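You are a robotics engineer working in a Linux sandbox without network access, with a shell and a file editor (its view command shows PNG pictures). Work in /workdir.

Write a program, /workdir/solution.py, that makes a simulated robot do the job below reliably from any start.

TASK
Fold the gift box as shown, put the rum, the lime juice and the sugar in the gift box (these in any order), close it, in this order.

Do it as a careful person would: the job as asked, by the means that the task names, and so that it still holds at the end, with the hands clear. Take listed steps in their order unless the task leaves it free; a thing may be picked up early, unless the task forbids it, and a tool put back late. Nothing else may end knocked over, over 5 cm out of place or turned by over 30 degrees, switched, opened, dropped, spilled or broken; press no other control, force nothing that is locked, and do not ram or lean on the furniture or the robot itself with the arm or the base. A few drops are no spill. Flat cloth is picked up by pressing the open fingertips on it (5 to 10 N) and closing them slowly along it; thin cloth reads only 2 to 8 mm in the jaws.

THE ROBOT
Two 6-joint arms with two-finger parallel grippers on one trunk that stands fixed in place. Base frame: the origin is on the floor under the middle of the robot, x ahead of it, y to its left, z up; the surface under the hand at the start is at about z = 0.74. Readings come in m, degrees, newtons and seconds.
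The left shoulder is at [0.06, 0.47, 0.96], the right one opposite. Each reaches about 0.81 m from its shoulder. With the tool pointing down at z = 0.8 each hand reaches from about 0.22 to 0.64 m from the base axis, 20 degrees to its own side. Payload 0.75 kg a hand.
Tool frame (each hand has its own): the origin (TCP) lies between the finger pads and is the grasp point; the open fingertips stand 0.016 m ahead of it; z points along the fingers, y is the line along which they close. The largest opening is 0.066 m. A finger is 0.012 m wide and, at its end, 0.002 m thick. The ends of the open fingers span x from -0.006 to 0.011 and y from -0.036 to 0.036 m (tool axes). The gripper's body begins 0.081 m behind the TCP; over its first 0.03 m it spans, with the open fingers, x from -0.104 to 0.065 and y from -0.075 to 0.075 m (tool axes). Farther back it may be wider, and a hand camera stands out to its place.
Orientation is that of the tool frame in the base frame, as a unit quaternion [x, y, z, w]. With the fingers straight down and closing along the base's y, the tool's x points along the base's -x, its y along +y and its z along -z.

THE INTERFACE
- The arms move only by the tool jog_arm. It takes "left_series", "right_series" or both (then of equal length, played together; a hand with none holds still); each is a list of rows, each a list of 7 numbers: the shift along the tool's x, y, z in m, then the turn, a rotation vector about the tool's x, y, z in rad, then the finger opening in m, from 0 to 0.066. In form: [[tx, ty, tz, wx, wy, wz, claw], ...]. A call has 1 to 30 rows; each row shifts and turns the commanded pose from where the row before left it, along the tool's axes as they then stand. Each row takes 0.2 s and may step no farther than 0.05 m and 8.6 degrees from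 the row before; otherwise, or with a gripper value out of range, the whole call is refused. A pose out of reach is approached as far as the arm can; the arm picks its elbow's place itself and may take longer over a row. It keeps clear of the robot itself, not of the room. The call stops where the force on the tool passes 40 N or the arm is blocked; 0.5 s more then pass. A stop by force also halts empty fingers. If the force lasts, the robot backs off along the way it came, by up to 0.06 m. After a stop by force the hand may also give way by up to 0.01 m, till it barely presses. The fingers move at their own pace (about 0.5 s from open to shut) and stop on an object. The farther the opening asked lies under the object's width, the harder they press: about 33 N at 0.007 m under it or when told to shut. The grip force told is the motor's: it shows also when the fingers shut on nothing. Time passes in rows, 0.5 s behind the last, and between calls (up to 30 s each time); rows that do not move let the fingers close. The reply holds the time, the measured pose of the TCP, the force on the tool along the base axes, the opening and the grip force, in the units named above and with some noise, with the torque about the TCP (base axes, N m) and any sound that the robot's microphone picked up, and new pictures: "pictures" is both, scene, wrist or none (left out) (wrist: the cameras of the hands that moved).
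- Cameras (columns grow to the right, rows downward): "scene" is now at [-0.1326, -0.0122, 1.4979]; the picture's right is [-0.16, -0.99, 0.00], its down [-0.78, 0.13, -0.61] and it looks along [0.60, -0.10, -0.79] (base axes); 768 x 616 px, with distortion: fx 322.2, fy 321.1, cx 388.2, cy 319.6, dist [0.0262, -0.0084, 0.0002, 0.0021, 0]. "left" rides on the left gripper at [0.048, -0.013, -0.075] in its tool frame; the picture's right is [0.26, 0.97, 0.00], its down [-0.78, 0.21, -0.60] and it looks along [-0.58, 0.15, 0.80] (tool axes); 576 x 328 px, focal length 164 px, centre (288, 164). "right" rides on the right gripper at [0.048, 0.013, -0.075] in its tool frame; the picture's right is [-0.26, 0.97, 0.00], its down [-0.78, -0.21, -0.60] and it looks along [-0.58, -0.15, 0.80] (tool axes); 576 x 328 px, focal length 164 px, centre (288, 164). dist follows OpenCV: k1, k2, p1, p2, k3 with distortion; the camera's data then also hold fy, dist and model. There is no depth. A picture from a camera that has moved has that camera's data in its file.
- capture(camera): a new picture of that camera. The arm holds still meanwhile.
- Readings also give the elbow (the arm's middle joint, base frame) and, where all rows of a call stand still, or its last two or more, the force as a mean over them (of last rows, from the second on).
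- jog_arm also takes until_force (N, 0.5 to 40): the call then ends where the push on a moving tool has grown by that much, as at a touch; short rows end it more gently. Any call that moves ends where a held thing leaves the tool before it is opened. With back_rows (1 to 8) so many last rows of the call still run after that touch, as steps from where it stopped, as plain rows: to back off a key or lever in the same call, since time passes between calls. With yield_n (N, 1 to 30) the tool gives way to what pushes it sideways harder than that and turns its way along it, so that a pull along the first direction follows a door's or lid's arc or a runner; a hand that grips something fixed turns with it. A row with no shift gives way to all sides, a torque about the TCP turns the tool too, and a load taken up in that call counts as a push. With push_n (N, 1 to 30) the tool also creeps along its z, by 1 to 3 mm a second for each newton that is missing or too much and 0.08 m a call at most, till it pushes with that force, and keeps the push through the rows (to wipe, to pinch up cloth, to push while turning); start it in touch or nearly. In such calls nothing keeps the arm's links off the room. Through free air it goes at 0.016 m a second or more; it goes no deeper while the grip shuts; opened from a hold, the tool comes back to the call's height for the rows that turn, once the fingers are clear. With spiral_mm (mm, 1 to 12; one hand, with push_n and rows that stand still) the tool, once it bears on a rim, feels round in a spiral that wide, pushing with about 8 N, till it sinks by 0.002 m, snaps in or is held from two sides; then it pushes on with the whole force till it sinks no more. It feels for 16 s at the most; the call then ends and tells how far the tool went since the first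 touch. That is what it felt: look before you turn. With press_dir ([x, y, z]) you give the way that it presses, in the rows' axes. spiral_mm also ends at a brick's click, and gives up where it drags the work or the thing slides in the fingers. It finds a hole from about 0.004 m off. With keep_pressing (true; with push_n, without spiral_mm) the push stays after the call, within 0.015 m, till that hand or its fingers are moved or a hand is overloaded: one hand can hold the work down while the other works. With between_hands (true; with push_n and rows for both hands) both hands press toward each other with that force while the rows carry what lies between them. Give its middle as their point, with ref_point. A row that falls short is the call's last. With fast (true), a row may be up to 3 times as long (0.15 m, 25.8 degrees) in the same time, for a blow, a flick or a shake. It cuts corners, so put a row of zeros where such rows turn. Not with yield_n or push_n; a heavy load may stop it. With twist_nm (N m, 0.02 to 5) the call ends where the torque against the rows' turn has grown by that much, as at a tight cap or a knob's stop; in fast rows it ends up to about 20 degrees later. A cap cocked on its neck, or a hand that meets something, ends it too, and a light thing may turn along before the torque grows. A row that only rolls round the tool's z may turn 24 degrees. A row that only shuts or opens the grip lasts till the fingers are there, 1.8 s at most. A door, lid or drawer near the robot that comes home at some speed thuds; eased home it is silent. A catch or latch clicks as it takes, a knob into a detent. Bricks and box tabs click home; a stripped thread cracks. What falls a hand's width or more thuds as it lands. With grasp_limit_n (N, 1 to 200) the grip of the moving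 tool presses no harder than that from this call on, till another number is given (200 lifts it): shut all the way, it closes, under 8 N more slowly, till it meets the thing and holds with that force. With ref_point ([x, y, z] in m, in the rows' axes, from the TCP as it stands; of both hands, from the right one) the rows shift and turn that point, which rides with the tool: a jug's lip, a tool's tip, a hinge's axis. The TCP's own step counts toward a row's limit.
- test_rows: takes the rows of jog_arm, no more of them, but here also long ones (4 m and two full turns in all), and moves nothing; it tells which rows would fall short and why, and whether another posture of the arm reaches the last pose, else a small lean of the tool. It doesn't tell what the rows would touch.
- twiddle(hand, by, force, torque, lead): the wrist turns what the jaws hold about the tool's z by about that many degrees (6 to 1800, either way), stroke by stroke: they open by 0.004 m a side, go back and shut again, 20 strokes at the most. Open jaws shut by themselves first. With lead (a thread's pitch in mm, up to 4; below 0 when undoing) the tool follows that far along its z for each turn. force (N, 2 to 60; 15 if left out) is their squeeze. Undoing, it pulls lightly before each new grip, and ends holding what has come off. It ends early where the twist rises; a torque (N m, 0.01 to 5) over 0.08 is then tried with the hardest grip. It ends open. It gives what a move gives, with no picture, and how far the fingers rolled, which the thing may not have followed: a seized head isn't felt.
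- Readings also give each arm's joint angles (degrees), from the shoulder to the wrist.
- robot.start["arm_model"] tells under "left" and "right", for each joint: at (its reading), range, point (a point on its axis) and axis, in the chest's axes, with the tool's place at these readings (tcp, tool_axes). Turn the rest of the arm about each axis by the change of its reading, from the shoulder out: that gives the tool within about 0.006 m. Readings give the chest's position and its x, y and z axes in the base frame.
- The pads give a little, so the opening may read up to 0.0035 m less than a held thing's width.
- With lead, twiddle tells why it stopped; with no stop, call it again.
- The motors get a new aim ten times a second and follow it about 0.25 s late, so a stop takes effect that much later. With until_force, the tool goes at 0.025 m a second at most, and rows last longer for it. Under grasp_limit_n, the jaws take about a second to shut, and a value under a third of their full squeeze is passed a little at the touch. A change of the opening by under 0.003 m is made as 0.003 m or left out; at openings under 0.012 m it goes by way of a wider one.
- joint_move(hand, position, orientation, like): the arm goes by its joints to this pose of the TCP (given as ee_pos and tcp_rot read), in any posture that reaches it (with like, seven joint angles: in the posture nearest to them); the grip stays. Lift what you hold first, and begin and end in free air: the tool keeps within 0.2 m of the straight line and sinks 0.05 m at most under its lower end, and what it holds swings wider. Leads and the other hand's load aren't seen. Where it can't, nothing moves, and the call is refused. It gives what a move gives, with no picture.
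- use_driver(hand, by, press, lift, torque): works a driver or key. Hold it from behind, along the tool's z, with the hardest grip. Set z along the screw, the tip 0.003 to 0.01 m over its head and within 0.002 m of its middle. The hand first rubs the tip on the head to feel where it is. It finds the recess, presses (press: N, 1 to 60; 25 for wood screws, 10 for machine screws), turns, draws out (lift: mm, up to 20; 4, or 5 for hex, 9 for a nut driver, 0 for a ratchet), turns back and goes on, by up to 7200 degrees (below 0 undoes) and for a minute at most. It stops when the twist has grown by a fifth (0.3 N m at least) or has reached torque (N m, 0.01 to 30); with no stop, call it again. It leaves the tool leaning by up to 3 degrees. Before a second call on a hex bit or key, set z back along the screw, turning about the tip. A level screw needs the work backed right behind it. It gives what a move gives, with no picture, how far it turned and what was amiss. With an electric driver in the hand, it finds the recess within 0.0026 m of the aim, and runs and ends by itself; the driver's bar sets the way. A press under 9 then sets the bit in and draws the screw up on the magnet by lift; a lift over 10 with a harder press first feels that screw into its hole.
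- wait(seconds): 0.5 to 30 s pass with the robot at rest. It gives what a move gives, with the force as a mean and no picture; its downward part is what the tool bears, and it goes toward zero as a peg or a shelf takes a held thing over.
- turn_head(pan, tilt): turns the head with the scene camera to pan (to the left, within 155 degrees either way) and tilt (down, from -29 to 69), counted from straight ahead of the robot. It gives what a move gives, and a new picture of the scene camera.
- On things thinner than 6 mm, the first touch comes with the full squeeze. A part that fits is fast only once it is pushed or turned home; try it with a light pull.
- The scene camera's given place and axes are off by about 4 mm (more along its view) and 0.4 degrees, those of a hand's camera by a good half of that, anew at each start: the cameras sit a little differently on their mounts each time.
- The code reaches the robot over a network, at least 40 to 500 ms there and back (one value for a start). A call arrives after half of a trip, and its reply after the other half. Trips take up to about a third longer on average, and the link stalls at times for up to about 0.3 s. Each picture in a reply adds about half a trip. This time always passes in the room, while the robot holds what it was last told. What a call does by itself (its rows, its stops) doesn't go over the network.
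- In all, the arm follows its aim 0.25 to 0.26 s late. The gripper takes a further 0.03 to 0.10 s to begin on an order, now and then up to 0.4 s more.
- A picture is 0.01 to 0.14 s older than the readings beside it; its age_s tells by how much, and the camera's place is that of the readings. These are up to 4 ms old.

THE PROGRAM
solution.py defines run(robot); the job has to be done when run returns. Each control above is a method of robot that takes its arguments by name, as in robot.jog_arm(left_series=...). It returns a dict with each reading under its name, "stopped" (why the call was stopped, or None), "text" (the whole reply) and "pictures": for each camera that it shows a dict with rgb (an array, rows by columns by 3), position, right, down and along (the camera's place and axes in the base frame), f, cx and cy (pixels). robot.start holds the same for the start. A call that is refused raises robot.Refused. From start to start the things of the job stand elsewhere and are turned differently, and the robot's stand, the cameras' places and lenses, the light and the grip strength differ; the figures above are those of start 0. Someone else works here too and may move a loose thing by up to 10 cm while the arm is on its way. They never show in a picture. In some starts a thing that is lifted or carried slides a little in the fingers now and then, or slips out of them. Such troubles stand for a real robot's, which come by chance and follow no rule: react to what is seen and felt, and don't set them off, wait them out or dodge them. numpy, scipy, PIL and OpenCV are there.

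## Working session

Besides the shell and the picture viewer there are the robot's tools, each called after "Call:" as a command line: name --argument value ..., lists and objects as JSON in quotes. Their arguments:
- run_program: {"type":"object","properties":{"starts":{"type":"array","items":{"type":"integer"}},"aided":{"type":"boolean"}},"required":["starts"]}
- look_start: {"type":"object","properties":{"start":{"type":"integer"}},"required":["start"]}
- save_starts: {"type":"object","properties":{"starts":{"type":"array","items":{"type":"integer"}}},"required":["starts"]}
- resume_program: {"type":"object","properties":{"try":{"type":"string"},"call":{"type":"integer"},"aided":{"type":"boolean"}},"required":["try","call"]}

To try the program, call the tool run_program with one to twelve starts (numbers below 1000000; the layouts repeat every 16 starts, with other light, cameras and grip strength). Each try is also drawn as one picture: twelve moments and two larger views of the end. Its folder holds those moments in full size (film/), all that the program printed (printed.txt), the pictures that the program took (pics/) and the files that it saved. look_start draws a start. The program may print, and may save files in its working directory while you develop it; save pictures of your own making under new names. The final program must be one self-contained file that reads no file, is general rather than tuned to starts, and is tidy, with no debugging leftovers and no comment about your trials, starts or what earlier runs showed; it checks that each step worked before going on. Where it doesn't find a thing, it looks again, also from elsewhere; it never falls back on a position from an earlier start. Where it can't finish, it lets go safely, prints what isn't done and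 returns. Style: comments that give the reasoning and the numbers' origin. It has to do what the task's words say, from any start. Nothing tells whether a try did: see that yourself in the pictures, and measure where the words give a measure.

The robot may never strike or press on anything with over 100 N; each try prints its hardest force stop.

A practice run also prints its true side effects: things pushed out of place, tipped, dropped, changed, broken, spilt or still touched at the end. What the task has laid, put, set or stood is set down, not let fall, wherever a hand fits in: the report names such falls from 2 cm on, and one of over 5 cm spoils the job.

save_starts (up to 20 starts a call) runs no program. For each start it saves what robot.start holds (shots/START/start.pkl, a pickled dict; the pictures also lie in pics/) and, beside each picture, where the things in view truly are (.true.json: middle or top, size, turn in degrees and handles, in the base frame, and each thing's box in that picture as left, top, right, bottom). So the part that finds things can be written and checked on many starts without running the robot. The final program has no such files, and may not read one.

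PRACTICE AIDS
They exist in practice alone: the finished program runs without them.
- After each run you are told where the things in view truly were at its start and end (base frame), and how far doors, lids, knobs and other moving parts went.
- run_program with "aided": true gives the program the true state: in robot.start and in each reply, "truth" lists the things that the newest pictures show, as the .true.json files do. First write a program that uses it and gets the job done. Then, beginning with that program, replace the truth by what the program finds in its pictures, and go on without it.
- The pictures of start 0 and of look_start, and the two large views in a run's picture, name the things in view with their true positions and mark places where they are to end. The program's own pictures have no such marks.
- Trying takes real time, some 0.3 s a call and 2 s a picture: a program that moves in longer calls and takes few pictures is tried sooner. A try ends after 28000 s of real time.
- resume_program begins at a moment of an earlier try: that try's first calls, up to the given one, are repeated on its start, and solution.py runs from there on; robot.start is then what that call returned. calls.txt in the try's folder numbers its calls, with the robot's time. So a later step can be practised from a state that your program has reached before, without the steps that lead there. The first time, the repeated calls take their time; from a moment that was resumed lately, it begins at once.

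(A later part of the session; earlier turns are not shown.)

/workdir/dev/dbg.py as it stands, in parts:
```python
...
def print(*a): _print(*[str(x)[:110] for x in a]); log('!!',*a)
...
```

```bash
cd /workdir; sed -n 481,960p dev/job.py
```

```text
        self.look(hand)
        body.move(hand, [pose(50)], 0.01)
        angles = np.arange(55, 176, 5)
        body.trace(hand, [pose(a) for a in angles], [self.force(su * np.clip((a - 150) / 10, 0, 1) * U) for a in angles])
        self.robot.wait(seconds=3)
        body.move(hand, [pose(a) for a in np.arange(175, 69, -10)] + [lifted(pose(70), 45)])
        self.eye.expect(0, {SIDE[su] + " back ear": 100})


class Lid(Tray):
    """Folds the wings, the flap and the back wall, and closes the box."""

    def tipped(self, degrees):
        """Change of the box's pose when it is tipped forward about its front edge."""
        edge = self.at([0, 98.2, 0], np.eye(3))
        return edge @ frame(spin(U, -degrees)) @ inverse(edge)

    def behind(self, tip, roll=45):
        """The shut right fingertips are at this place, with the wrist leaning back."""
        rot = astride(-V, -1, roll, 0)
        return self.at(np.array(tip) - 2.5 * rot[:, 0], rot)

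    def raise_back_wall(self):
        """The left hand tips the box so that the right fingertips get under the back wall, and lowers it as they push."""
        body, self.states = self.body, [{"back wall": wall} for wall in (48, 36, 18, 0)]
        self.park("right")
        self.carry(self.work_place())
        held, start = self.arms["left"].aim, max(self.eye.angles["back wall"] - 8, 0)
        tilt = lambda wall: np.interp(wall, [0, 92], [42, 8])

        def pose(wall, off=0):
            tip = np.array([0, -96.7, 1.5]) + radial(-V, wall, 42, 2 + off)
            return self.tipped(tilt(wall)) @ self.behind(tip, np.interp(wall, [0, 92], [120, 50]))

        def swing_wall(angles, force):
            push = [self.force(radial(-V, a + tilt(a) + 90, force * (0.2 + a / 115))) for a in angles]
            body.together(left=([self.tipped(tilt(a)) @ held for a in angles], [-f for f in push]), right=([pose(a) for a in angles], push))

        clear = lambda wall: frame(pos=self.force(-0.28 * V)) @ pose(wall, 30)
        body.swing("right", clear(start), 0)
        self.look("right")
        body.move("left", [self.tipped(t) @ held for t in np.linspace(0, tilt(start), 12)[1:]], 0.01)
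        snap('      tipped')
        body.move("right", [pose(start, 30)])
        snap('      in')
        body.move("right", [pose(start)], 0.006)
        snap('      touch')
        swing_wall(np.linspace(start, 92, 30), 5)
        snap('      up'); log('        ', self.arms["right"].pose[:3, 3] * 1000 - pose(92)[:3, 3] * 1000, self.arms["right"].force, self.arms["left"].force)
        self.robot.wait(seconds=20)
        swing_wall(np.linspace(92, 30, 14), 0)
        body.move("right", [pose(30, 30), clear(30)])
        body.move("left", [self.tipped(t) @ held for t in np.linspace(tilt(30), 0, 10)[1:]] + [held], 0.01)
        self.park("right")
        self.eye.expect(6, {"lid": self.eye.angles["lid"]})
        self.look("scene", self.states)
        need(self.eye.angles["back wall"] > 27, "the back wall doesn't stay up")

    def look_at_lid(self, options=({},)):
        self.eye.expect(4, {crease: self.eye.angles[crease] for crease in ("back wall", "lid")})
        self.eye.loosen(0.004, 0.04)
        self.look("right", options)

    def slope_lid(self):
        """A wing or the flap can only be gripped while the lid stands off the table."""
        if self.eye.angles["back wall"] + self.eye.angles["lid"] < 25:
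            self.raise_back_wall()
        self.take_front()

    def fold_wing(self, su):
        body, hand, wing = self.body, "right", SIDE[su] + " wing"
        rot = spin(UP, su * (15 + 5 * su)) @ np.c_[-U, UP, V]
        pose = lambda a, back=0: self.on(wing, [su * 121, -304 - back, 1.5], rot, {wing: a})
        self.slope_lid()
        self.states = [{wing: a, "back wall": wall} for a in (0, 35, 74) for wall in (36, 15, 0)]
        body.swing(hand, pose(self.eye.angles[wing], 90), 0.05)
        self.look_at_lid(self.states if self.attempt else [{}])
        start = self.eye.angles[wing]
        body.move(hand, [pose(start)], 0.012)
        body.grip(hand, 0, 4, grasp_limit_n=200)
        need(self.holds(hand, 0.8, 6), "the fingers missed the wing")
        self.eye.expect(6, {wing: 74})
        body.move(hand, [pose(a) for a in np.arange(start, 141, 5)])
        self.robot.wait(seconds=2)
        need(self.holds(hand, 0.8, 6), "the wing slipped from the fingers")
        body.move(hand, [pose(a) for a in np.arange(140, 70, -6)])
        body.grip(hand, 0.03, 2)
        body.move(hand, [pose(70, 90)], 0.015)

    def fold_flap(self):
        body, hand = self.body, "right"
        creases = "back wall", "lid", "flap"
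        pose = lambda angles, back=0: self.on("flap", [0, -358 - back, 1.5], np.c_[-U, UP, V], dict(zip(creases, angles)))
        now = lambda: np.array([self.eye.angles[crease] for crease in creases])
        if self.eye.angles["flap"] > 68:
            return
        self.slope_lid()
        self.states = [{"flap": a, "back wall": wall} for a in (84, 45, 0) for wall in (4, 20, 36)]
        body.swing(hand, pose(now(), 55), 0.05)
        self.look_at_lid()
        body.move(hand, [pose(now())], 0.012)
        body.grip(hand, 0, 4, grasp_limit_n=200)
        need(self.holds(hand, 0.8, 6), "the fingers missed the flap")
        stations = [now(), (25, 0, 50), (2, 0, 110), (2, 0, 85)]
        for a, b in zip(stations, stations[1:]):
            body.move(hand, [pose(step) for step in np.linspace(a, b, int(np.abs(np.subtract(a, b)).max() / 3) + 2)[1:]])
            snap('      station')
        need(self.holds(hand, 0.8, 6), "the flap slipped from the fingers")
        # The outer finger stays on the flap while the inner one lifts away.
        rot = astride(-V, -1, 3, 0)
        swept = lambda angle, opening: self.at(np.array([0, -332.6, 1.5]) + radial(-V, angle, 33, 1.5) + opening / 2 * rot[:, 1], rot)
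        body.move(hand, [swept(88, 3)], 0.004)
        body.move(hand, [swept(92, 66)], 0.011, opening=OPEN)
        angles = np.arange(92, 143, 3)
        body.trace(hand, [swept(a, 66) for a in angles], [self.force(radial(-V, a + 90, 1.2 + a / 40)) for a in angles])
        self.robot.wait(seconds=1)
        snap('      swept')
        body.move(hand, [swept(a, 66) for a in np.arange(140, 79, -8)])
        self.rise(hand, 120)
        self.park(hand)
        self.look("scene", self.states[:6])
        need(self.eye.angles["flap"] > 68, "the flap doesn't stay up")

    def crease_wing(self, su):
        """Folds a standing wing nearly flat: one fingertip pins the lid to the table, the other rolls the wing over."""
        body, arm, wing = self.body, self.arms["right"], SIDE[su] + " wing"

        def pose(inner, roll=0.0, opening=66.0):
            rot = astride(su * U, -1, -roll, 0)
            return self.at(inner - opening / 2 * rot[:, 1] - 2.5 * rot[:, 0], rot)

        def over_lid(wall, inside=46, above=0):
            lid = folded(np.eye(4), {"back wall": wall})["lid"]
            return pose(apply(lid, np.array([su * (87.2 - inside), -262, 3]) / 1000) * 1000 + above * UP)

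        def jaws(angle):
            """Roll and opening that put the outer fingertip on the wing's back, 26 mm from the crease."""
            across, _, up = radial(U, angle, 26, 1.5) + [87.2 - su * pivot[0], 0, -1.5]
            return np.degrees(np.arctan2(up, across)), np.hypot(across, up)

        if self.eye.angles[wing] < 55:
            self.fold_wing(su)
        self.states = [{wing: a} for a in (96, 74, 35, 0)]
        self.take_front()
        self.rise("right", 100)
        body.swing("right", over_lid(self.eye.angles["back wall"], 34, 100), OPEN)
        self.look_at_lid()
        wall = max(self.eye.angles["back wall"], 0)
        down = [over_lid(wall, 34, 70), over_lid(wall, 36, 32), *(over_lid(a, above=10) for a in np.linspace(wall, 0, 2 + int(wall / 8)))]
        body.move("right", down, 0.01, grasp_limit_n=200)
        body.move("right", [over_lid(0)], 0.003, push=-4 * UP)
        body.press("right", -10 * UP)
        pivot = apply(inverse(self.eye.box) @ arm.pose, [0.0025, arm.width / 2, 0]) * 1000
        way = [(0, 66), (18, 60), *map(jaws, (100, 120, 140, min(166 + 2 * self.attempt, 172)))]
        for roll, opening in way[1:]:
            body.move("right", [pose(pivot, roll, opening)], 0.002, opening=opening / 1000, gradually=True, push=-10 * UP)
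        snap('      rolled', "right"); log('        ', apply(inverse(self.eye.box) @ arm.pose, [[0.0025, arm.width / 2, 0], [0.0025, -arm.width / 2, 0]]).ravel() * 1000, arm.force)
        self.robot.wait(seconds=3)
        for roll, opening in way[-3::-1]:
            body.move("right", [pose(pivot, roll, opening)], 0.004, opening=opening / 1000, gradually=True, push=-6 * UP)
        body.move("right", [over_lid(0, 44, 11), over_lid(0, 38, 65), over_lid(0, 95, 110)], 0.012)
        self.eye.angles["back wall"] = 0.0
        self.look_at_lid(self.states[:2])
        need(self.eye.angles[wing] > 87, "the wing doesn't stay upright")

    def crease_lid(self):
        """The left hand tips the box to let the right fingers under the lid's end, then pins the back wall while they lift."""
        body, self.states = self.body, [{"back wall": wall, "lid": lid} for wall, lid in ((0, 28), (0, 12), (0, 0), (20, 0))]
        under = lambda a: self.behind(np.array([0, -149.6, 1.5]) + radial(-V, a, 183, 3) - 25 * radial(-V, max(a, 65), 1), 42)
        self.park("right")
        self.carry(self.work_place())
        held, start = self.arms["left"].aim, self.eye.angles["lid"] - 3
        first = lambda: frame(pos=self.force(-0.03 * V)) @ self.tipped(8) @ under(start)
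        body.swing("right", lifted(first(), 70), 0)
        self.look("right")
        body.move("left", [self.tipped(8) @ held], 0.02)
        body.move("right", [first(), self.tipped(8) @ under(start), under(start + 20)], 0.01)
        body.move("left", [held] * 3)
        snap('      under')
        self.release("left", 25)
        self.hold("left", 0, -126, 0, 37, 14)
        snap('      pinned'); log('        ', self.where("left"), self.arms["left"].force)
        body.move("right", [under(a) for a in np.linspace(start + 20, 72, 22)])
        snap('      lift')
        self.robot.wait(seconds=10)
        body.move("right", [under(a) for a in np.arange(70, 10, -5)])
        body.move("right", [frame(pos=self.force([0, -0.05, 0.02])) @ self.arms["right"].aim])
        for hand in HANDS:
            self.park(hand)
        self.look("scene", self.states)
        need(self.eye.angles["lid"] > 17, "the lid doesn't stay up")

    def on_lid(self, wall, lid, reach=10, off=0.0):
        """The shut right fingertips stand on the lid's outer face, this far from its crease."""
        tip = apply(folded(np.eye(4), {"back wall": wall, "lid": lid})["lid"], np.array([0, -149.6 - reach, -2 - off]) / 1000)
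        return self.behind(tip * 1000, np.interp(wall + lid, [90, 180], [55, 30]))

    def lid_push(self, stations):
        """The right hand's path through stations: angles of back wall and lid, push forward and down (N)."""
        return [self.on_lid(wall, lid) for wall, lid, _, _ in stations], [self.force(ahead * V - down * UP) for _, _, ahead, down in stations]

    def close(self):
        body = self.body
        self.states = [{"back wall": wall, "lid": lid} for wall, lid in ((88, 93), (86, 75), (55, 42), (47, 36))]
        now = lambda: (self.eye.angles["back wall"], self.eye.angles["lid"])
        if sum(now()) > 171:
            return
        if sum(now()) < 130:
            self.carry(self.work_place())
            self.release("left", 30)
            self.rise("left", 90)

        def corner(gape, reach, roll, opening):
            rot = astride(V, 1, max(roll - gape, -4), 0)
            tip = np.array([0, -100.4, 54.3]) + radial(V, gape, reach, -1.5) - 2.5 * rot[:, 0]
            return box @ frame(rot, (tip + opening / 2 * rot[:, 1]) / 1000)

        box = self.eye.box
        body.swing("left", corner(9, 228, 45, 0), 0)
        self.eye.loosen(0.005, 0.05)
        self.look("left")
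        box = self.eye.box
        body.move("left", [corner(-4, 212, 40, 0), corner(-4, 200.5, 40, 0)], 0.008)
        body.swing("right", lifted(self.on_lid(*now(), off=60), 30), 0)
        self.look("right")
        wall, lid = now()
        body.move("right", [self.on_lid(wall, lid, off=10)], 0.01)
        pushed = (86, 52, 2, 3)
        body.trace("right", *self.lid_push(np.vstack([np.linspace((wall, lid, 0, 0), (85, lid, 2, 0), 14), np.linspace((85, lid, 2, 0), pushed, 6)])))
        snap('      raised'); log('        ', self.where("right"))
        body.move("left", [corner(gape, 228, 38, 0) for gape in (0, 18, 36, 52)], 0.02)
        snap('      left up')
        body.move("left", [corner(52, 162, 38, 66)], opening=OPEN)
        last = (52, 162, 38, 66)
        for grip, back, down, push, rows in (((24, 156, 38, 66), 0, 0.5, (86, 70, 2, 3), 14), ((21, 146, 42, 39), 3, 1, (86, 72, 2.5, 3), 6),
                                             ((9.5, 146, 42, 39), 3, 2, (87, 82, 3, 3), 10), ((8.5, 146, 20, 45), 0, 2, (87, 83, 3, 3), 6),
                                             ((6, 150, 6, 60), 0, 3, (88, 85, 3, 3), 4), ((-0.5, 153, 0, 60), 0, 6, (90, 91, 6, 8), 10)):
            self.arms["left"].opening = grip[3] / 1000
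            body.together(left=([corner(*step) for step in np.linspace(last, grip, rows + 1)[1:]], [self.force(-back * V - down * UP)] * rows),
                          right=self.lid_push(np.linspace(pushed, push, rows + 1)[1:]))
            last, pushed = grip, push
            snap('      %s' % (grip,)); snap('        ', "left"); log('        ', self.where("left"), self.where("right"), self.arms["left"].force, self.arms["right"].force)
            left = self.arms["left"]
            need(left.pose[2, 3] < corner(*grip)[2, 3] + 0.012 and left.force[2] < 14 + 3 * down, "the lid doesn't go down")
        body.move("right", [self.on_lid(90, 90)] * 3, push=-3 * UP)
        body.move("right", [self.on_lid(90, 90, off=10)], 0.002)
        body.move("right", [self.on_lid(90, 90, -30, 60)], 0.01)
        snap('      right off')
        body.move("left", [corner(0, 153, 0, 60), corner(4, 153, 4, 60)], 0.002)
        for hand in HANDS:
            self.park(hand)
        snap('      parked')
        self.robot.wait(seconds=10)
        self.look("scene", self.states)
        need(sum(now()) > 171, "the lid doesn't stay shut")


class Job(Lid):
    """Handles the things, and runs the steps."""

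    def __init__(self, robot):
        super().__init__(robot)
        self.done, self.things = set(), {}

    def survey(self, item):
        """Finds a thing with the scene camera, with the hands moved out of the way if need be."""
        for x, y in ((0.33, 0.42), (0.25, 0.25), (0.27, 0.62), (0.5, 0.6)):
            for hand in HANDS:
                self.park(hand, x, y)
            view = self.eye.capture("scene")
            camera = self.eye.camera("scene", view, self.eye.state)
            score, pose = max((item.find(view, camera, (0.49, s * 0.33), (0.28, 0.33)) for s in (1, -1)), key=lambda found: found[0])
            if score > item.sure:
                self.things[item] = pose
                return
        raise Stop(f"the {item.name} isn't found")

    def in_reach(self, hand, *poses):
        postures = (self.arms[hand].posture(pose) for pose in poses)
        return all(q is not None and q[2] > np.radians(22) and q[4] > np.radians(15) and abs(q[5]) < np.radians(160) for q in postures)

    @staticmethod
    def grip_on(item, roll, lean, az):
        """The fingers' pose in the thing's axes: by its heavy part, 12 mm down its sides."""
        return frame(tool(roll, lean, az), np.array([0, -10 * bool(item.marks), item.height - 12]) / 1000)

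    def pick(self, hand, item, grip, opening=66):
        body, pose = self.body, self.things[item]
        self.over(hand, pose @ grip, opening, 110)
        for height in (95, 45):
            for _ in range(3):
                body.move(hand, [lifted(pose @ grip, height)], 0.015, grasp_limit_n=200)
                view = self.eye.capture(hand)
                camera = self.eye.camera(hand, view, self.eye.state)
                score, seen = item.refine(view, camera, pose)
                if score < item.sure:
                    score, seen = item.find(view, camera, pose[:2, 3], (0.12, 0.12), pose[2, 3])
                need(score > item.least, f"the {item.name} isn't under the hand")
                if not item.marks and gap(seen, pose)[1] > 90:
                    seen = seen @ frame(spin(UP, 180))
                (shift, angle), pose = gap(seen, pose), seen
                self.things[item] = pose
                need(angle < 60, f"the {item.name} lies another way round")
                if shift < 0.02 and angle < 10:
                    break
        self.settle(hand, lifted(pose @ grip, 22), 0.002)
        body.move(hand, [pose @ grip], 0.005)
        body.grip(hand, 0, 6, grasp_limit_n=22)
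        need(self.holds(hand, item.width - 6, item.width + 4), f"the fingers missed the {item.name}")
        grip = frame(grip[:3, :3], [0, *(inverse(pose) @ self.arms[hand].pose)[1:3, 3]])
        body.carrying = hand, item, pose @ grip
        return grip

    def convey(self, hand, goal):
        """Along a straight line, turning about the upright the way round that the wrist allows."""
        arm = self.arms[hand]
        start, q = arm.aim, arm.goal + arm.error
        angle, end = yaw_of(goal @ inverse(start)), arm.posture(goal)
        need(end is not None, f"the {hand} hand can't reach {goal[:3, 3].round(3)}")
        wrist = (end - q)[[0, 5]] @ arm.axes[[0, 5], 2]
        angle += 2 * np.pi * round((wrist - angle) / (2 * np.pi))
        turned = lambda s: frame(turn([0, 0, s * angle]) @ start[:3, :3], blend(start, goal, s)[:3, 3])
        self.body.move(hand, [turned(s) for s in np.linspace(0, 1, int(abs(angle) / 0.1) + 2)[1:-1]] + [goal], 0.015)

    def set_down(self, hand, item, pose):
        arm = self.arms[hand]
        for height in (26, 8):
            self.settle(hand, lifted(pose, height), 0.002)
        self.body.move(hand, [frame(pos=(pose[2, 3] - arm.pose[2, 3] - 0.0015) * UP) @ arm.aim] * 3, 0.004)
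        need(self.holds(hand, item.width - 6, item.width + 4), f"the {item.name} slipped from the fingers")
        self.body.carrying = None
        self.body.grip(hand, item.width / 1000 + 0.007, 4, grasp_limit_n=200)
        self.body.move(hand, [lifted(pose, 25), lifted(pose, 75)], 0.008)

    def put_back(self):
        """A thing that is still in the fingers after a failure goes back to where it was taken from."""
        if self.body.carrying:
            hand, item, pose = self.body.carrying
            if self.holds(hand, item.width - 6, item.width + 4):
                self.body.move(hand, [self.arms[hand].aim] * 2)
                if gap(self.arms[hand].pose, pose)[0] > 0.06:
                    self.rise(hand, 80)
                    self.convey(hand, lifted(pose, 66))
                self.set_down(hand, item, pose)

    def in_the_way(self, item, pose):
        """Whether the blank or the hands would meet a thing that lies here while the box is folded."""
        corners = apply(pose, item.corners)
        if ((corners[:, 0] < 0.575) & (corners[:, 1] > -0.41) & (corners[:, 1] < 0.385)).any():
            return True
        for s in np.linspace(0, 1, 6):
            u, v, _ = apply(inverse(blend(self.eye.box, self.first_place(), s)), corners).T * 1000
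            if ((np.abs(u) < 160) & (v > -395) & (v < 225)).any() and s > 0:
                return True
        return False

    def shift(self, item):
        """Lays a thing on a free spot at the side, well in reach."""
        pose = self.things[item]
        hand = "left" if pose[1, 3] > 0 else "right"
        others = [other[:2, 3] for thing, other in self.things.items() if thing is not item]
        goals = [spot(x, OWN[hand] * y, yaw) for x in np.arange(max(0.32, self.edge + 0.07), 0.54, 0.03)
                 for y in np.arange(0.44, 0.57, 0.02) for yaw in np.degrees(yaw_of(pose)) + np.arange(-90, 91, 30)]
        goals = [g for g in goals if all(np.linalg.norm(g[:2, 3] - other) > 0.135 for other in others) and not self.in_the_way(item, g)]
        goals.sort(key=lambda g: gap(g, pose) @ np.array([1, 0.001]))
        grips = (self.grip_on(item, roll, lean, az) for roll in (0, 8, -8) for lean in (0, 12, -12, 24, -24, 36, -36, 45, -45) for az in (0, 180))
        for grip in grips:
            if self.in_reach(hand, pose @ grip, lifted(pose @ grip, 100)):
                goal = next((g for g in goals[:40] if self.in_reach(hand, g @ grip, lifted(g @ grip, 75))), None)
                if goal is not None:
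                    break
        else:
            raise Stop(f"the {item.name} is out of reach")
        grip = self.pick(hand, item, grip)
        self.rise(hand, 45)
        self.convey(hand, lifted(goal @ grip, 35))
        self.set_down(hand, item, goal @ grip)
        self.things[item] = goal

    def clear_table(self):
        for item in ITEMS:
            self.survey(item)
        for _ in range(2 * len(ITEMS)):
            blocking = [item for item in ITEMS if self.in_the_way(item, self.things[item])]
            if not blocking:
                return
            self.shift(blocking[0])
            self.survey(blocking[0])
        raise Stop("a thing stays in the way")

    def turn_box(self):
        """Turns the open box to face the robot, so that both hands can come in low over its sides."""
        self.park("right")
        goal = spot(self.work_place()[0, 3], -0.02, 90)
        for _ in range(3):
            self.carry(goal)
            self.release("left", 25)
            self.park("left")
            self.eye.loosen(0.008, 0.08)
            self.look("scene")
            if gap(self.eye.box, goal)[0] < 0.02 and gap(self.eye.box, goal)[1] < 8:
                return
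        raise Stop("the box doesn't turn")

    def load(self, item):
        self.survey(item)
        inside = np.abs((inverse(self.eye.box) @ self.things[item])[:2, 3]).max() < 0.1
        goal = lambda: self.eye.box @ item.place
        for _ in range(2):
            pose = lifted(self.things[item], 3 * inside)
            hand = "left" if pose[1, 3] > self.eye.box[1, 3] else "right"
            ways = [(self.grip_on(item, 0, -8, az), flip) for az in ((0, 180) if item.marks else (0,)) for flip in ((0,) if item.marks else (0, 180))]
            ways = [(grip, flip) for grip, flip in ways if self.in_reach(
                hand, goal() @ grip, *(lifted(pose @ frame(spin(UP, flip)) @ grip, z) for z in (0, 100)))]
            if ways or inside:
                break
            self.shift(item)
        need(ways, f"the {item.name} is out of reach")
        grip, flip = min(ways, key=lambda way: inside * gap(pose @ frame(spin(UP, way[1])), goal())[1])
        self.things[item] = pose @ frame(spin(UP, flip))
        grip = self.pick(hand, item, grip, item.width + 11 if inside else 66)
        held = item.place @ grip
        beside = lambda u, z: self.at([u, 25, held[2, 3] * 1000 + z], held[:3, :3])
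        if inside:
            self.rise(hand, 78)
            self.convey(hand, lifted(goal() @ grip, 64))
        else:
            self.rise(hand, 45)
            self.convey(hand, beside(OWN[hand] * 185, 32))
            self.body.move(hand, [beside(OWN[hand] * 170, 64), beside(held[0, 3] * 1000, 64), lifted(goal() @ grip, 64)], 0.012)
        self.body.move(hand, [lifted(goal() @ grip, 40)], 0.012)
        self.look(hand)
        self.set_down(hand, item, goal() @ grip)
        self.body.move(hand, [beside(held[0, 3] * 1000, 100)], 0.012)
        self.eye.loosen()
        view = self.eye.capture(hand)
        self.eye.look(hand, view)
        score, pose = item.refine(view, self.eye.camera(hand, view, self.eye.state), goal())
        self.body.move(hand, [beside(OWN[hand] * 185, 100)])
        need(score > item.least, f"the {item.name} isn't seen in the box")
        log('      placed', apply(inverse(self.eye.box), pose[:3, 3]) * 1000, np.abs(apply(inverse(self.eye.box) @ pose, item.corners)).max(0) * 1000)
        u, v, _ = apply(inverse(self.eye.box) @ pose, item.corners).T * 1000
        need(np.abs(u).max() < 85 and v.max() < 85 and v.min() > -104, f"the {item.name} lies where the lid has to go")
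        self.things[item] = pose

    def steps(self):
        return [("find the blank", self.locate), ("calibrate the hands", self.calibrate), ("clear the table", self.clear_table),
                *((f"fold the {SIDE[su]} side", partial(self.fold_side, su)) for su in (-1, 1)),
                ("tuck the front ears", partial(self.tuck_ears, 1)), ("tuck the back ears", partial(self.tuck_ears, -1)),
                ("fold the front wall", self.fold_front),
                *((f"crease the {SIDE[su]} back ear", partial(self.flatten_ear, su)) for su in SIDE),
                ("raise the back wall", self.raise_back_wall),
                *((f"fold the {SIDE[su]} wing", partial(self.fold_wing, su)) for su in SIDE),
                ("fold the flap", self.fold_flap),
                *((f"crease the {SIDE[su]} wing", partial(self.crease_wing, su)) for su in SIDE),
                ("crease the lid", self.crease_lid),
                ("raise the back wall again", self.raise_back_wall), ("turn the box", self.turn_box),
                *((f"put in the {item.name}", partial(self.load, item)) for item in ITEMS),
                ("close the box", self.close)]

    def retreat(self):
        try:
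            self.put_back()
        except (Stop, self.robot.Refused) as stop:
            print("putting back:", stop)
        self.withdraw()

    def do(self, name, action, tries=6):
        """Tries a step till its checks pass; between tries the hands go away and the box is found anew."""
        self.states = [{}]
        for self.attempt in range(tries):
            try:
                if self.attempt:
                    self.locate()
                action()
                return True
            except (Stop, self.robot.Refused) as stop:
                print(f"{name}: {stop}")
                self.retreat()
        return False
```

```bash
cd /workdir; cat dev/dbg.py dev/run.py; ls runs | tail -8; grep -v -E "^\s+\('" runs/107_start117/log.txt | cut -c1-200 | head -120
```

```text
import pickle,sys,traceback
np.set_printoptions(precision=1,suppress=True,linewidth=200)
SHORT={'front wall':'FW','wall top':'WT','inner wall':'IW','left front ear':'fFE','right front ear':'nFE','left back ear':'fBE','right back ear':'nBE','lid flap':'FL','left side':'fS','right side':'nS','left lid wing':'fW','right lid wing':'nW','lid':'LID','back wall':'BW'}
MINE={'FW':'front wall','WT':'wall top','IW':'inner wall','fFE':'far front ear','nFE':'near front ear','fBE':'far back ear','nBE':'near back ear','FL':'flap','fS':'far side','nS':'near side','fW':'far wing','nW':'near wing','LID':'lid','BW':'back wall'}
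SAID={}; _print=print; LOG=[]; JOB=[]
def log(*a):
    with open('log.txt','a') as f: _print(*[round(float(x),1) if isinstance(x,(float,np.floating)) else x for x in a],file=f)
def print(*a): _print(*[str(x)[:110] for x in a]); log('!!',*a)
class Spy:
    """counts calls, keeps the newest truth"""
    def __init__(s,robot,n=0): s._r=robot; s.start=robot.start; s.Refused=robot.Refused; s.n=n; s.T={}; s.fresh={}; s.time=0; s.note(robot.start)
    def note(s,reply):
        t=reply.get('truth') or []; s.time=reply.get('time',s.time)
        if isinstance(t,dict): t=t['things']
        if reply.get('pictures'):
            s.fresh={x['name']:x for x in t}
            if 'gift box back wall' not in s.fresh and 'gift box lid' in s.fresh and 'gift box' in s.fresh:
                p=apply(inverse(true_box(s.fresh)),s.fresh['gift box lid']['pivot'])*1000
                s.fresh['gift box back wall']={'now':float(np.degrees(np.arctan2(p[2]-1.5,-96.7-p[1])))}
            s.T.update(s.fresh)
    def __getattr__(s,k):
        f=getattr(s._r,k)
        def call(**kw):
            s.n+=1; r=f(**kw); s.note(r)
            if r.get('heard'): log('      SOUND',s.n,r['heard'])
            if r.get('stopped'): log('      STOP',s.n,r['stopped'][:90])
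            for key in r:
                if 'out of reach' in key or 'short' in key: log('      REACH',s.n,key[:80],str(r[key])[:150])
            return r
        return call
def true_box(T):
    b=T['gift box']; a=np.radians((b['yaw']+360)%360-180)
    return frame(turn([0,0,a]),[b['centre'][0],b['centre'][1],TABLE])
def state(T):
    now={s:round(T['gift box '+n]['now']) for n,s in SHORT.items() if 'gift box '+n in T}
    for n in ('gift box','rum','lime juice','sugar'):
        if n in T: b=T[n]; now[n.split()[-1] if n=='gift box' else n.split()[0]]='(%d %d %d y%d t%d)'%(*[round(1000*c) for c in b['centre']],(b['yaw']+(360 if n=='gift box' else 180))%360-180,b['tilt'])
    new={k:v for k,v in now.items() if (SAID.get(k)!=v if isinstance(v,str) else abs(SAID.get(k,0)-v)>1)}; SAID.update(new); return ' '.join('%s%s'%kv for kv in new.items())
def truth_angles(T): return {MINE[s]:T['gift box '+n]['now'] for n,s in SHORT.items() if 'gift box '+n in T}
def wrong(eye,T):
    t=truth_angles(T); return ' '.join('%s %.0f/%.0f'%(s,eye.angles[n],t[n]) for s,n in MINE.items() if n in t and abs(eye.angles[n]-t[n])>(2.5 if s[1]=='S' else 5))
def snap(tag='',cam='scene'):
    r=JOB[0].robot
    if not r.T: log(tag,'#%d t%d'%(r.n,r.time)); return
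    r.capture(camera=cam); log(tag,'#%d t%d'%(r.n,r.time),state(r.fresh))
def note(eye,last,shown): eye.last,eye.shown=last,shown
def overlay(view,poses):
    im=view.rgb.clip(0,255).astype(np.uint8).copy()
    n,pl,px,nr=silhouette(view,poses); o=find_edges(view,px,nr,3) if len(px) else []
    for p,k in zip(px,o): cv2.circle(im,tuple((p+.5).astype(int)),1,(0,0,255) if abs(k)<1.2 else (255,0,0),-1)
    return im
def checkpoint(i,job):
    def dump(o): return {k:v for k,v in o.__dict__.items() if k not in ('body','eye','arms','robot','shown','things')}
    pickle.dump(dict(i=i,n=job.robot.n,T=job.robot.T,things={k.name:v for k,v in job.things.items()},job=dump(job),eye=dump(job.eye),body=dump(job.body),arms={h:dump(a) for h,a in job.arms.items()}),open('ck_%s.pkl'%i,'wb'))
def restore(robot,blob):
    import base64,zlib
    ds=[pickle.loads(zlib.decompress(base64.b64decode(b))) for b in blob]
    d=min(ds,key=lambda d:sum(np.linalg.norm((d['arms'][h]['reading']@inverse(TO_TIP))[:3,3]-robot.start[h+'_ee_pos']) for h in HANDS)); r=Spy(robot,d['n']); r.T={**d['T'],**r.T}
    def make(c,v): o=c.__new__(c); o.__dict__.update(v); return o
    body=make(Body,d['body']); body.arms={h:make(Arm,v) for h,v in d['arms'].items()}; body.robot=r
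    eye=make(Tracker,d['eye']); eye.body=body; job=make(Job,d['job']); job.body=body; job.eye=eye; job.arms=body.arms; job.robot=r
    job.things={it:d['things'][it.name] for it in ITEMS if it.name in d['things']}
    for k,v in FRESH.items(): job.__dict__.setdefault(k,v)
    return job,d['i']
FRESH={'states':[{}]}
TRIES=5
_look=Tracker.look
LOOKS=[]
def spy_look(self,name,view=None,tries=1,options=({},)):
    view=view or self.capture(name); r=self.body.robot
    rec=dict(pos=view.pose[:3,3],mean=view.rgb.mean(),n=r.n,name=name,state=self.state.copy(),cov=self.cov.copy(),angles=dict(self.angles),unsure=dict(self.unsure),options=options,tries=tries,T=dict(r.fresh),arms={h:(a.q.copy(),a.reading.copy(),a.width) for h,a in self.body.arms.items()})
    ok=_look(self,name,view,tries,options); LOOKS.append(rec)
    e=''
    if 'gift box' in r.fresh: d=inverse(true_box(r.fresh))@self.box; e='err %s %.1f'%(d[:2,3]*1000,np.degrees(yaw_of(d)))
    log('      look #%d'%r.n,*self.last,e,'|',state(r.fresh),'| est/true',wrong(self,r.fresh))
    return ok
Tracker.look=spy_look
def watch(cls,name,cam='scene'):
    f=getattr(cls,name)
    def g(self,*a,**k):
        out=f(self,*a,**k); snap('   after %s %s'%(name,' '.join(getattr(x,'name',str(x)) for x in a if isinstance(x,(int,str,Item)))),cam); return out
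    setattr(cls,name,g)
_refine=Item.refine
def spy_refine(self,view,camera,pose):
    s,p=_refine(self,view,camera,pose)
    if s>0.4: log('      item',self.name,'%.2f'%s,p[:2,3]*1000,np.degrees(yaw_of(p)))
    return s,p
Item.refine=spy_refine
_holds=Bench.holds
def spy_holds(self,hand,a,b):
    log('      width',hand,self.arms[hand].width*1000); return _holds(self,hand,a,b)
Bench.holds=spy_holds
_withdraw=Bench.withdraw
def spy_withdraw(self):
    snap('   FAILED')
    for h in HANDS:
        if self.arms[h].pose[2,3]<TABLE+0.2: snap('   FAILED '+h,h)
    _withdraw(self)
Bench.withdraw=spy_withdraw
def drive(robot,until=99,blob=None,skip=()):
    job,i0=restore(robot,blob) if blob else (Job(Spy(robot)),0); JOB.append(job)
    try:
        for i,(name,action) in enumerate(job.steps()):
            if i<i0 or i>until or i in skip: continue
            log('==',i,name); ok=job.do(name,action,TRIES); snap('   end'); checkpoint(i+1,job)
            if not ok: print('GAVE UP',i,name); break
    finally:
        pickle.dump(LOOKS,open('looks.pkl','wb'))
    return job
for n in ('pinch','sweep','tuck_ear','pinch_ear','pick','set_down','slide'): watch(Job,n)
def run(robot):
    drive(robot,UNTIL,BLOB if robot.start['time']>5 else None)
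106_start2
106_start9
107_start112
107_start113
107_start115
107_start116
107_start117
107_start118
== 0 find the blank
      look #6 scene 211 255 0.7 True err [10.5  1.3] -0.5 | box(308 27 741 y-18 t0) rum(582 317 751 y-109 t0) lime(564 -332 750 y-9 t0) sugar(340 -358 751 y-97 t0) | est/true 
   end #7 t9 
== 1 calibrate the hands
      look #9 left 127 154 1.5 True err [7.4 0.2] -0.3 |  | est/true 
      look #11 left 184 194 1.8 True err [ 4.9 -0.5] -0.2 |  | est/true 
      look #13 left 146 164 1.5 True err [4.4 0.7] -0.2 |  | est/true 
      look #15 left 93 103 1.0 True err [3.4 0.6] -0.1 |  | est/true 
      look #17 left 97 107 1.1 True err [1.7 0.9] -0.0 |  | est/true 
      look #19 left 141 147 1.4 True err [0.3 1.4] 0.0 |  | est/true 
      look #24 right 126 143 1.7 True err [1.6 2.4] 0.2 |  | est/true 
      look #26 right 203 204 1.3 True err [0.8 2.6] 0.1 |  | est/true 
      look #28 right 140 162 1.2 True err [1.1 2.4] 0.1 |  | est/true 
      look #30 right 108 113 0.9 True err [0.6 2.2] 0.1 |  | est/true 
      look #32 right 112 123 0.9 True err [0.6 2.4] 0.1 |  | est/true 
      look #34 right 142 146 0.4 True err [0.4 2.7] 0.1 |  | est/true 
      look #38 scene 216 255 0.2 True err [0.5 2.7] 0.1 |  | est/true 
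   end #39 t73 
== 2 clear the table
      item sugar 0.89 [ 344. -358.] -98.0
      item lime juice 0.83 [ 568. -327.] -6.5
      item rum 0.71 [583. 323.] -106.5
      item rum 0.51 [247. 604.] -176.5
      item rum 0.45 [657. 187.] 85.0
      item rum 0.47 [606. -20.] -2.0
      item rum 0.44 [ 703. -189.] -11.5
      item sugar 0.79 [ 341. -352.] -96.5
      item sugar 0.76 [ 340. -352.] -96.5
      width right 49.1
   after pick right sugar #52 t99 sugar(340 -355 751 y-97 t0)
      width right 49.1
   after set_down right sugar #60 t112 sugar(349 -466 751 y-128 t0)
      item sugar 0.90 [ 354. -466.] 51.5
      item lime juice 0.85 [ 568. -323.] -8.5
      item lime juice 0.84 [ 568. -323.] -10.0
      width right 43.3
   after pick right lime juice #74 t138 lime(562 -331 750 y-9 t0)
      width right 43.3
   after set_down right lime juice #82 t152 lime(525 -489 750 y-6 t0)
      item lime juice 0.83 [ 530. -485.] -3.5
      item rum 0.83 [581. 324.] -108.0
      item rum 0.81 [581. 324.] -108.0
      width left 51.5
   after pick left rum #95 t175 rum(583 318 751 y-109 t0)
      width left 51.5
   after set_down left rum #105 t190 rum(532 434 751 y-107 t0)
      item rum 0.67 [531. 440.] -105.0
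      item rum 0.51 [247. 604.] -176.5
      item rum 0.45 [657. 187.] 85.0
      item rum 0.47 [606. -20.] -2.0
      item rum 0.44 [ 703. -189.] -11.5
   end #110 t195 
== 3 fold the near side
      look #111 scene 216 253 0.2 True err [0.7 2.7] 0.0 |  | est/true 
      look #127 scene 350 350 1.0 True err [1.9 2.5] 0.2 | box(400 71 742 y-3 t0) | est/true 
   after slide  #128 t235 
      look #135 left 53 53 0.6 True err [0.1 2.2] -0.2 | box(401 73 741 y-3 t0) | est/true 
      inner [-85.7  77.1   2.9] [-146.5   76.8    2.9]
      outer [-92.3  76.5   6.7] [-152.7   76.5   -0.1]
      slid [-83.6  75.2   7.2] [-145.6   76.5    0.4]
      set [-85.3  76.2   3.2] [-146.    76.5   -0.1] 2.6 -0.42 [-4.2  3.6 18.4]
      set [-85.   76.3   2.9] [-146.2   76.4    0.1] 2.6 -0.01 [-7.7  6.3 17.9]
      shut [-86.6  75.9   2.7] [-145.9   76.3   -0.3] 59.3
      width left 59.3
      rolled [-89.9  77.1   4.1] [-130.9   77.4   37.6] [-11.5   7.5  14.9] 53.0
      width left 53.0
   after pinch -1 9 5 #151 t280 nS18 box(401 72 741 y-3 t0)
      look #155 left 85 85 0.8 True err [0.1 2.9] -0.1 |  | est/true 
      swept #160 t301 nFE-77 nBE-77 nS161 box(401 72 741 y-4 t0)
        lag 2.4 [-21.6  51.1  14.8] [-15.   13.6  22.2]
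   after sweep left 17 168 8 0 #164 t308 nFE-41 nBE-41 nS90
   end #165 t308 
== 4 fold the far side
      look #172 scene 396 397 0.5 True err [2.3 3.2] 0.8 | box(399 70 742 y-4 t0) | est/true 
      look #188 scene 390 396 0.3 True err [2. 3.] 1.0 | box(360 81 742 y-1 t0) | est/true 
   after slide  #189 t357 
      look #196 left 123 130 0.6 True err [0.2 1. ] 0.8 | box(361 84 741 y-1 t0) | est/true 
      inner [81.7 75.5  2.6] [142.5  75.1   2.1]
      outer [89.7 75.3  6.2] [149.4  75.1  -0.5]
      slid [83.7 75.4  6.7] [144.9  75.5   0.2]
      set [83.3 75.7  2.8] [144.8  75.3  -0.2] 2.8 -0.01 [13.6 -8.3 12.5]
      shut [83.1 75.7  2.2] [144.2  75.3  -0.5] 61.2
      width left 61.2
      rolled [84.7 80.2  6.8] [114.1  80.2  30. ] [ 1.6 -0.8  2. ] 37.4
      width left 37.4
   after pinch 1 9 5 #213 t403 fS16 box(359 83 741 y0 t0)
      look #217 left 113 126 1.2 True err [-0.2  1.7] 0.6 |  | est/true fS 8/16
      inner [83.1 75.1  2.7] [144.3  75.5   1.7]
      outer [90.9 74.8  6.8] [150.7  75.1   0.1]
      slid [82.  75.5  7.4] [143.2  75.9   0.4]
      set [81.7 75.4  2.9] [143.2  75.5   0.1] 2.4 -0.16 [ 15.5 -10.    9.1]
      shut [82.5 76.1  2.3] [140.9  76.1  -0.4] 58.5
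      width left 58.5
      rolled [87.4 77.5  5.4] [123.   78.   34.6] [10.5 -6.3  5.1] 46.0
      width left 46.0
   after pinch 1 11 6 #234 t436 fS27 box(356 84 741 y1 t0)
      look #239 left 125 146 1.7 True err [-0.9  3.4] 0.6 | box(355 83 741 y1 t0) | est/true fS 22/27 nS 93/89
      swept #244 t464 fFE-20 fBE-20 fS144 box(352 84 741 y3 t0)
        lag 10.0 [24.3 46.3 24.5] [ 3.6  4.1 19.1]
      swept #246 t466 fFE-30 fBE-30 fS148
        lag 8.1 [22.9 46.6 22.6] [ 6.1  1.5 19.8]
      swept #248 t467 fFE-53 fBE-52 fS154
        lag 5.4 [21.  46.8 19.9] [ 8.5 -2.9 19.4]
   after sweep left 17 168 10 20 #253 t475 fFE-40 fBE-40 fS92 box(351 84 741 y3 t0)
   end #254 t475 
== 5 tuck the front ears
      look #261 scene 423 432 0.9 True err [2.2 2.5] 0.3 | box(350 83 741 y3 t0) | est/true nS 92/89
      look #277 scene 425 431 0.3 True err [1.8 2.7] 0.5 | box(367 73 742 y0 t0) | est/true nS 92/89
   after slide  #278 t522 
      look #284 left 252 302 1.2 True err [0.2 4.2] 0.6 | box(368 74 741 y0 t0) | est/true 
      width left 2.7
      width left 3.5
   after tuck_ear 1 1 #292 t561 fFE74 fS87 box(368 73 741 y0 t0)
      look #294 left 161 216 1.2 True err [0.8 3.8] 0.4 |  | est/true fS 93/87
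      width left 2.7
      width left 2.7
   after tuck_ear -1 1 #302 t587 nFE72
      look #305 left 38 60 0.5 True err [1.2 3.4] 0.6 |  | est/true 
      STOP 309 stopped in row 3 (left hand): the held thing left the tool; the commanded pose is now the 
   after pinch_ear -1 #316 t620 nFE84 nS86 box(369 72 741 y-1 t0)
```

View /workdir/start0/pics/000_scene.png

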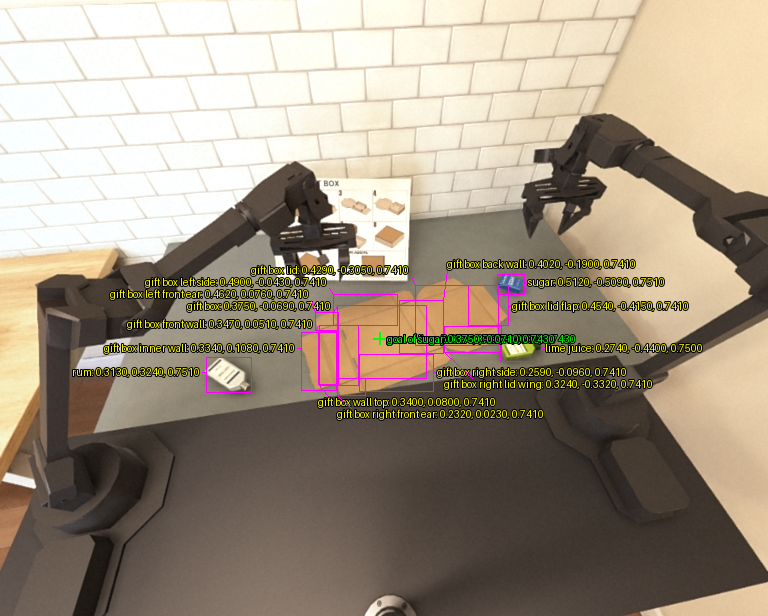

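```bash
cd /workdir; grep -v -E "^\s+\('|item |width " runs/107_start117/log.txt | cut -c1-170 | sed -n '/== 7/,/== 8/p' | head -90; for s in 112 113 115 116 117 118; do echo $s; grep -E "placed|== 18|== 17" -A0 runs/107_start$s/log.txt | cut -c1-120; grep -B3 "== 18" runs/107_start$s/log.txt | cut -c1-170 | head -3; tail -2 runs/107_start$s/log.txt | cut -c1-170; done
```

```text
== 7 fold the front wall
      look #369 scene 377 377 1.6 True err [1.1 4.9] 1.0 | box(367 69 742 y-1 t0) | est/true nS 88/91
   after slide  #370 t735 
      look #372 right 71 77 1.0 True err [2.4 4.3] 0.4 |  | est/true 
      look #378 left 81 91 1.0 True err [1.4 1.7] 0.7 | box(369 70 741 y-1 t0) | est/true 
      tipped #381 t755 nS83 box(369 64 754 y-1 t7)
      tipped #382 t755 
         [ 14.  221.9   3.5] [-91.3 -15.7  61.3]
      under #384 t758 box(369 62 755 y-2 t7)
      under #385 t758 
         [ 13.6 200.4   4.9] [-91.5 -15.7  62.8]
      lifted #390 t770 FW74 WT17 IW8 fFE89 nFE89 fS90 nS90 box(368 61 741 y-2 t0)
      way (84, 92, 22, 0) #392 t772 FW85
         [10.9 85.9 90.9] [-7.2  7.6  2.9]
      way (70, 86, 22, 22) #394 t774 FW90 WT24 IW13 nFE91 box(368 61 741 y-3 t0)
         [11.1 78.8 83.5] [-6.3  6.9  6.8]
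      way (61, 74, 22, 54) #396 t776 WT46 box(368 60 741 y-3 t0)
         [11.9 82.5 67.4] [ 2.1 -2.2  8.7]
      way (57, 60, 22, 52) #398 t778 FW87 WT76
         [11.8 80.1 51. ] [-6.2  4.1  6.2]
      way (58, 47, 18, 46) #400 t780 WT92 nFE94
         [11.7 77.7 42. ] [-6.9  5.1  7.4]
      way (62, 35, 10, 38, 7) #402 t781 WT97 IW36 nFE90
         [11.8 80.1 33. ] [-7.4  5.2  8.2]
      way (68, 24, 4, 32, 14) #404 t783 FW89 IW59 box(368 60 741 y-2 t0)
         [11.1 83.8 22.3] [-8.7  4.3  6.1]
      way (74, 18, 0, 28, 20) #406 t784 IW62 box(368 61 741 y-2 t0)
         [10.8 83.9 20.6] [-9.2  2.   8.8]
      shut #408 t786 WT93 IW69 box(368 62 741 y-1 t0)
      lifted #410 t788 WT70 IW106 box(368 63 741 y-1 t0)
      shut #414 t794 IW110 box(367 65 742 y1 t0)
      lifted #416 t796 box(367 65 741 y1 t0)
      low #418 t798 WT74 IW106 box(367 64 741 y0 t0)
      look #422 right 60 77 0.4 True err [4. 7.] -0.2 | box(369 64 741 y0 t0) | est/true WT 82/74 IW 99/106
      press 9 #428 t811 WT76 box(369 64 741 y-1 t0)
         [-68.5  91.5  60.8] [ 0.3  0.2 18.5] 9.0
      press 12 #430 t813 IW104
         [-68.5  90.9  60.8] [ 3.5  8.2 21.3] 8.6
      press 14 #432 t814 WT78 IW102
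         [-68.5  90.7  60.7] [ 5.9 10.9 25.5] 8.6
!! fold the front wall: the tabs didn't click home
   FAILED #434 t818 box(369 64 741 y0 t0)
   FAILED left #435 t818 
   FAILED right #436 t818 
      look #446 scene 366 372 0.5 True err [1.9 3.9] 0.6 | IW100 box(373 52 741 y-1 t0) | est/true 
      look #447 scene 366 372 0.3 True err [1.9 3.8] 0.6 |  | est/true 
      look #463 scene 370 372 0.3 True err [1.6 3.6] 1.2 | box(362 64 742 y-1 t0) | est/true 
   after slide  #464 t874 
      look #466 right 69 78 0.4 True err [1.2 4.1] 0.9 |  | est/true 
      look #472 left 129 140 1.0 True err [-0.9  4.1] 1.1 | box(363 66 741 y-1 t0) | est/true WT 74/79
      way (90, 78, 35, 66) #474 t893 
         [ 13.2 119.3  58.3] [ 0.9 -0.7  3.1]
      way (80, 72, 35, 60) #476 t895 
         [ 13.8 104.4  54.3] [-6.7  3.8  3.9]
      way (62, 60, 25, 52) #478 t898 
         [12.2 87.1 48.4] [-4.3  3.9  3.6]
      way (58, 47, 18, 46) #480 t900 
         [12.  81.3 39.6] [-6.5  7.   2.9]
      way (62, 35, 10, 38, 7) #482 t901 
         [11.3 81.  32.2] [-8.   7.9  2.1]
      way (68, 24, 4, 32, 14) #484 t903 WT80
         [12.8 84.1 22.6] [-9.3  6.7  2.1]
      way (74, 18, 0, 28, 20) #486 t905 
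         [12.3 89.  17.1] [-9.9  7.8  3. ]
      SOUND 487 click, click
      shut #488 t907 box(363 65 741 y-1 t0)
      lifted #490 t909 box(362 66 742 y-1 t0)
      low #492 t911 box(362 66 741 y-1 t0)
   end #499 t924 box(362 64 741 y-1 t0)
== 8 crease the far back ear
112
== 17 raise the back wall again
--
== 18 turn the box
--
      placed [ -6. -57.   3.] [32.2 92.8  3. ]
--
      placed [-44.  23.   3.] [69.1 78.9  3. ]
--
      placed [40. 16.  3.] [66.  78.5  3. ]
         [ 2.4 -1.2  1.9] [ -7.  -16.    5.1] [-9.  16.4  0.2]
      look #595 scene 360 402 2.1 True err [1.2 1.8] -0.1 | LID39 BW49 box(363 69 742 y0 t0) | est/true 
   end #596 t1191 
      look #742 scene 235 285 1.2 True  |  | est/true FL 80/86
   end #743 t1472 
113
== 17 raise the back wall again
--
== 18 turn the box
--
      placed [ -5.9 -58.9   3. ] [32.1 94.8  3. ]
--
      placed [-44.   23.1   3. ] [69.1 79.   3. ]
--
      placed [41.9 16.   3. ] [67.9 78.5  3. ]
         [ 3.1 -0.1  2.6] [ -7.  -15.6   4.3] [-8.7 15.7  0.5]
      look #606 scene 365 402 1.6 True err [2.8 3.8] 0.1 | LID39 BW48 box(362 67 741 y0 t0) | est/true 
   end #607 t1182 
      look #752 scene 249 284 1.0 True  |  | est/true FL 81/86
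   end #753 t1451 
115
== 17 raise the back wall again
--
== 18 turn the box
--
      placed [ -6. -50.   3.] [32.2 85.8  3. ]
--
      placed [-44.  27.   3.] [69.1 82.9  3. ]
--
      placed [40. 14.  3.] [66.  76.5  3. ]
         [1.7 0.9 3.1] [ -6.7 -13.7   3.7] [-8.5 13.4  0.4]
      look #617 scene 373 400 1.6 True err [1.4 2.1] 0.2 | LID39 BW48 box(363 68 744 y0 t0) | est/true 
   end #618 t1260 
      look #764 scene 313 340 1.4 True  |  | est/true FL 79/87
   end #765 t1539 
116
== 17 raise the back wall again
--
== 18 turn the box
--
      placed [ -6. -59.   3.] [31.9 94.6  3. ]
--
      placed [-44.  25.   3.] [69.1 80.9  3. ]
--
      placed [41. 13.  3.] [67.  75.5  3. ]
         [ 2.2 -0.   2.9] [ -7.  -15.    4.5] [-7.2 14.3  1.3]
      look #678 scene 375 409 1.8 True err [-4.5  1.8] -0.3 | LID39 BW48 box(368 71 743 y0 t0) | est/true 
   end #679 t1328 
      look #844 scene 276 305 2.2 True  |  | est/true FL 80/87
   end #845 t1629 
117
== 17 raise the back wall again
--
== 18 turn the box
--
      placed [ -5.9 -59.9   3. ] [32.7 96.2  3. ]
--
      placed [-43.   22.1   3. ] [68.1 78.   3. ]
--
      placed [40.1 11.9  3. ] [66.1 74.4  3. ]
         [ 3.  -0.4  2. ] [ -6.3 -15.5   4.1] [-7.1 15.6  1.1]
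      look #672 scene 372 418 2.5 True err [2.8 7.5] 1.2 | LID39 BW48 box(362 63 743 y-1 t0) | est/true LID 44/39 BW 43/48
   end #673 t1325 
      look #844 scene 301 348 0.6 True  |  | est/true FL 79/88
   end #845 t1629 
118
== 17 raise the back wall again
--
== 18 turn the box
--
      placed [ -6. -57.   3.] [31.9 92.6  3. ]
--
      placed [-44.  23.   3.] [69.4 79.2  3. ]
--
      placed [41. 16.  3.] [68.6 79.1  3. ]
         [0.6 0.3 2.6] [ -7.5 -15.3   4.1] [-6.9 12.9  1. ]
      look #616 scene 370 397 1.7 True err [-3.5 -0.8] 0.4 | LID40 BW48 box(366 71 742 y-1 t0) | est/true 
   end #617 t1423 
      look #761 scene 321 330 2.1 True  |  | est/true FL 79/88
   end #762 t1745 
```

```bash
cd /workdir; ls dev; ls /tmp/*card* dev/*card* 2>/dev/null; ls runs/107_start112 | head -40; ls runs/107_start112/pics | head -8
```

```text
an1.py
an2.py
an3.py
an4.py
an5.py
an6.py
base0.py
bench.py
dbg.py
dry.py
exp.py
exp_old.py
fallback_v099.py
final.sh
geo.py
it0.py
it1.py
it2.py
items.py
job.py
job_old.py
job_v058.py
job_v075.py
job_v078.py
job_v089.py
job_v092.py
job_v094.py
job_v097b.py
job_v099.py
job_v102.py
kin0.py
main.py
mk.sh
motion.py
motion_old.py
off.py
pick.py
pr.sh
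replay.py
run.py
sheet.py
vision.py
vision_v090.py
vision_v097.py
vision_v097b.py
/tmp/card.py
calls.txt
ck_1.pkl
ck_10.pkl
ck_11.pkl
ck_12.pkl
ck_13.pkl
ck_14.pkl
ck_15.pkl
ck_16.pkl
ck_17.pkl
ck_18.pkl
ck_19.pkl
ck_2.pkl
ck_20.pkl
ck_21.pkl
ck_22.pkl
ck_23.pkl
ck_3.pkl
ck_4.pkl
ck_5.pkl
ck_6.pkl
ck_7.pkl
ck_8.pkl
ck_9.pkl
film
film.png
log.txt
looks.pkl
pics
printed.txt
solution.py
000_left.json
000_left.png
000_right.json
000_right.png
000_scene.json
000_scene.png
006_scene.json
006_scene.png
```

```bash
cd /workdir; cat /tmp/card.py; python3 - <<'E'
from PIL import Image
im=Image.open('runs/107_start112/pics/006_scene.png'); print(im.size)
im.crop((300,120,560,300)).resize((1300,900),Image.LANCZOS).save('/tmp/a.png')
E
```

```text
import pickle,numpy as np
exec(''.join(open('/workdir/dev/%s.py'%n).read() for n in ('motion','vision','items')))
from PIL import Image
ims=[]
for i in range(16):
    st=pickle.load(open('/workdir/shots/%d/start.pkl'%i,'rb')); v=View(st['pictures']['scene'])
    rgb=plan_view(v,v.pose,TABLE); im=rgb.clip(0,255).astype(np.uint8).copy()
    for x in (0.575,0.6,0.65): im[int((x-0.1)/CELL),::3]=(255,0,0)
    ims.append(im[::-1,::-1])
W=np.vstack([np.hstack(ims[4*k:4*k+4]) for k in range(4)]); Image.fromarray(W).save('/tmp/a.png'); print(W.shape)
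(768, 616)
```

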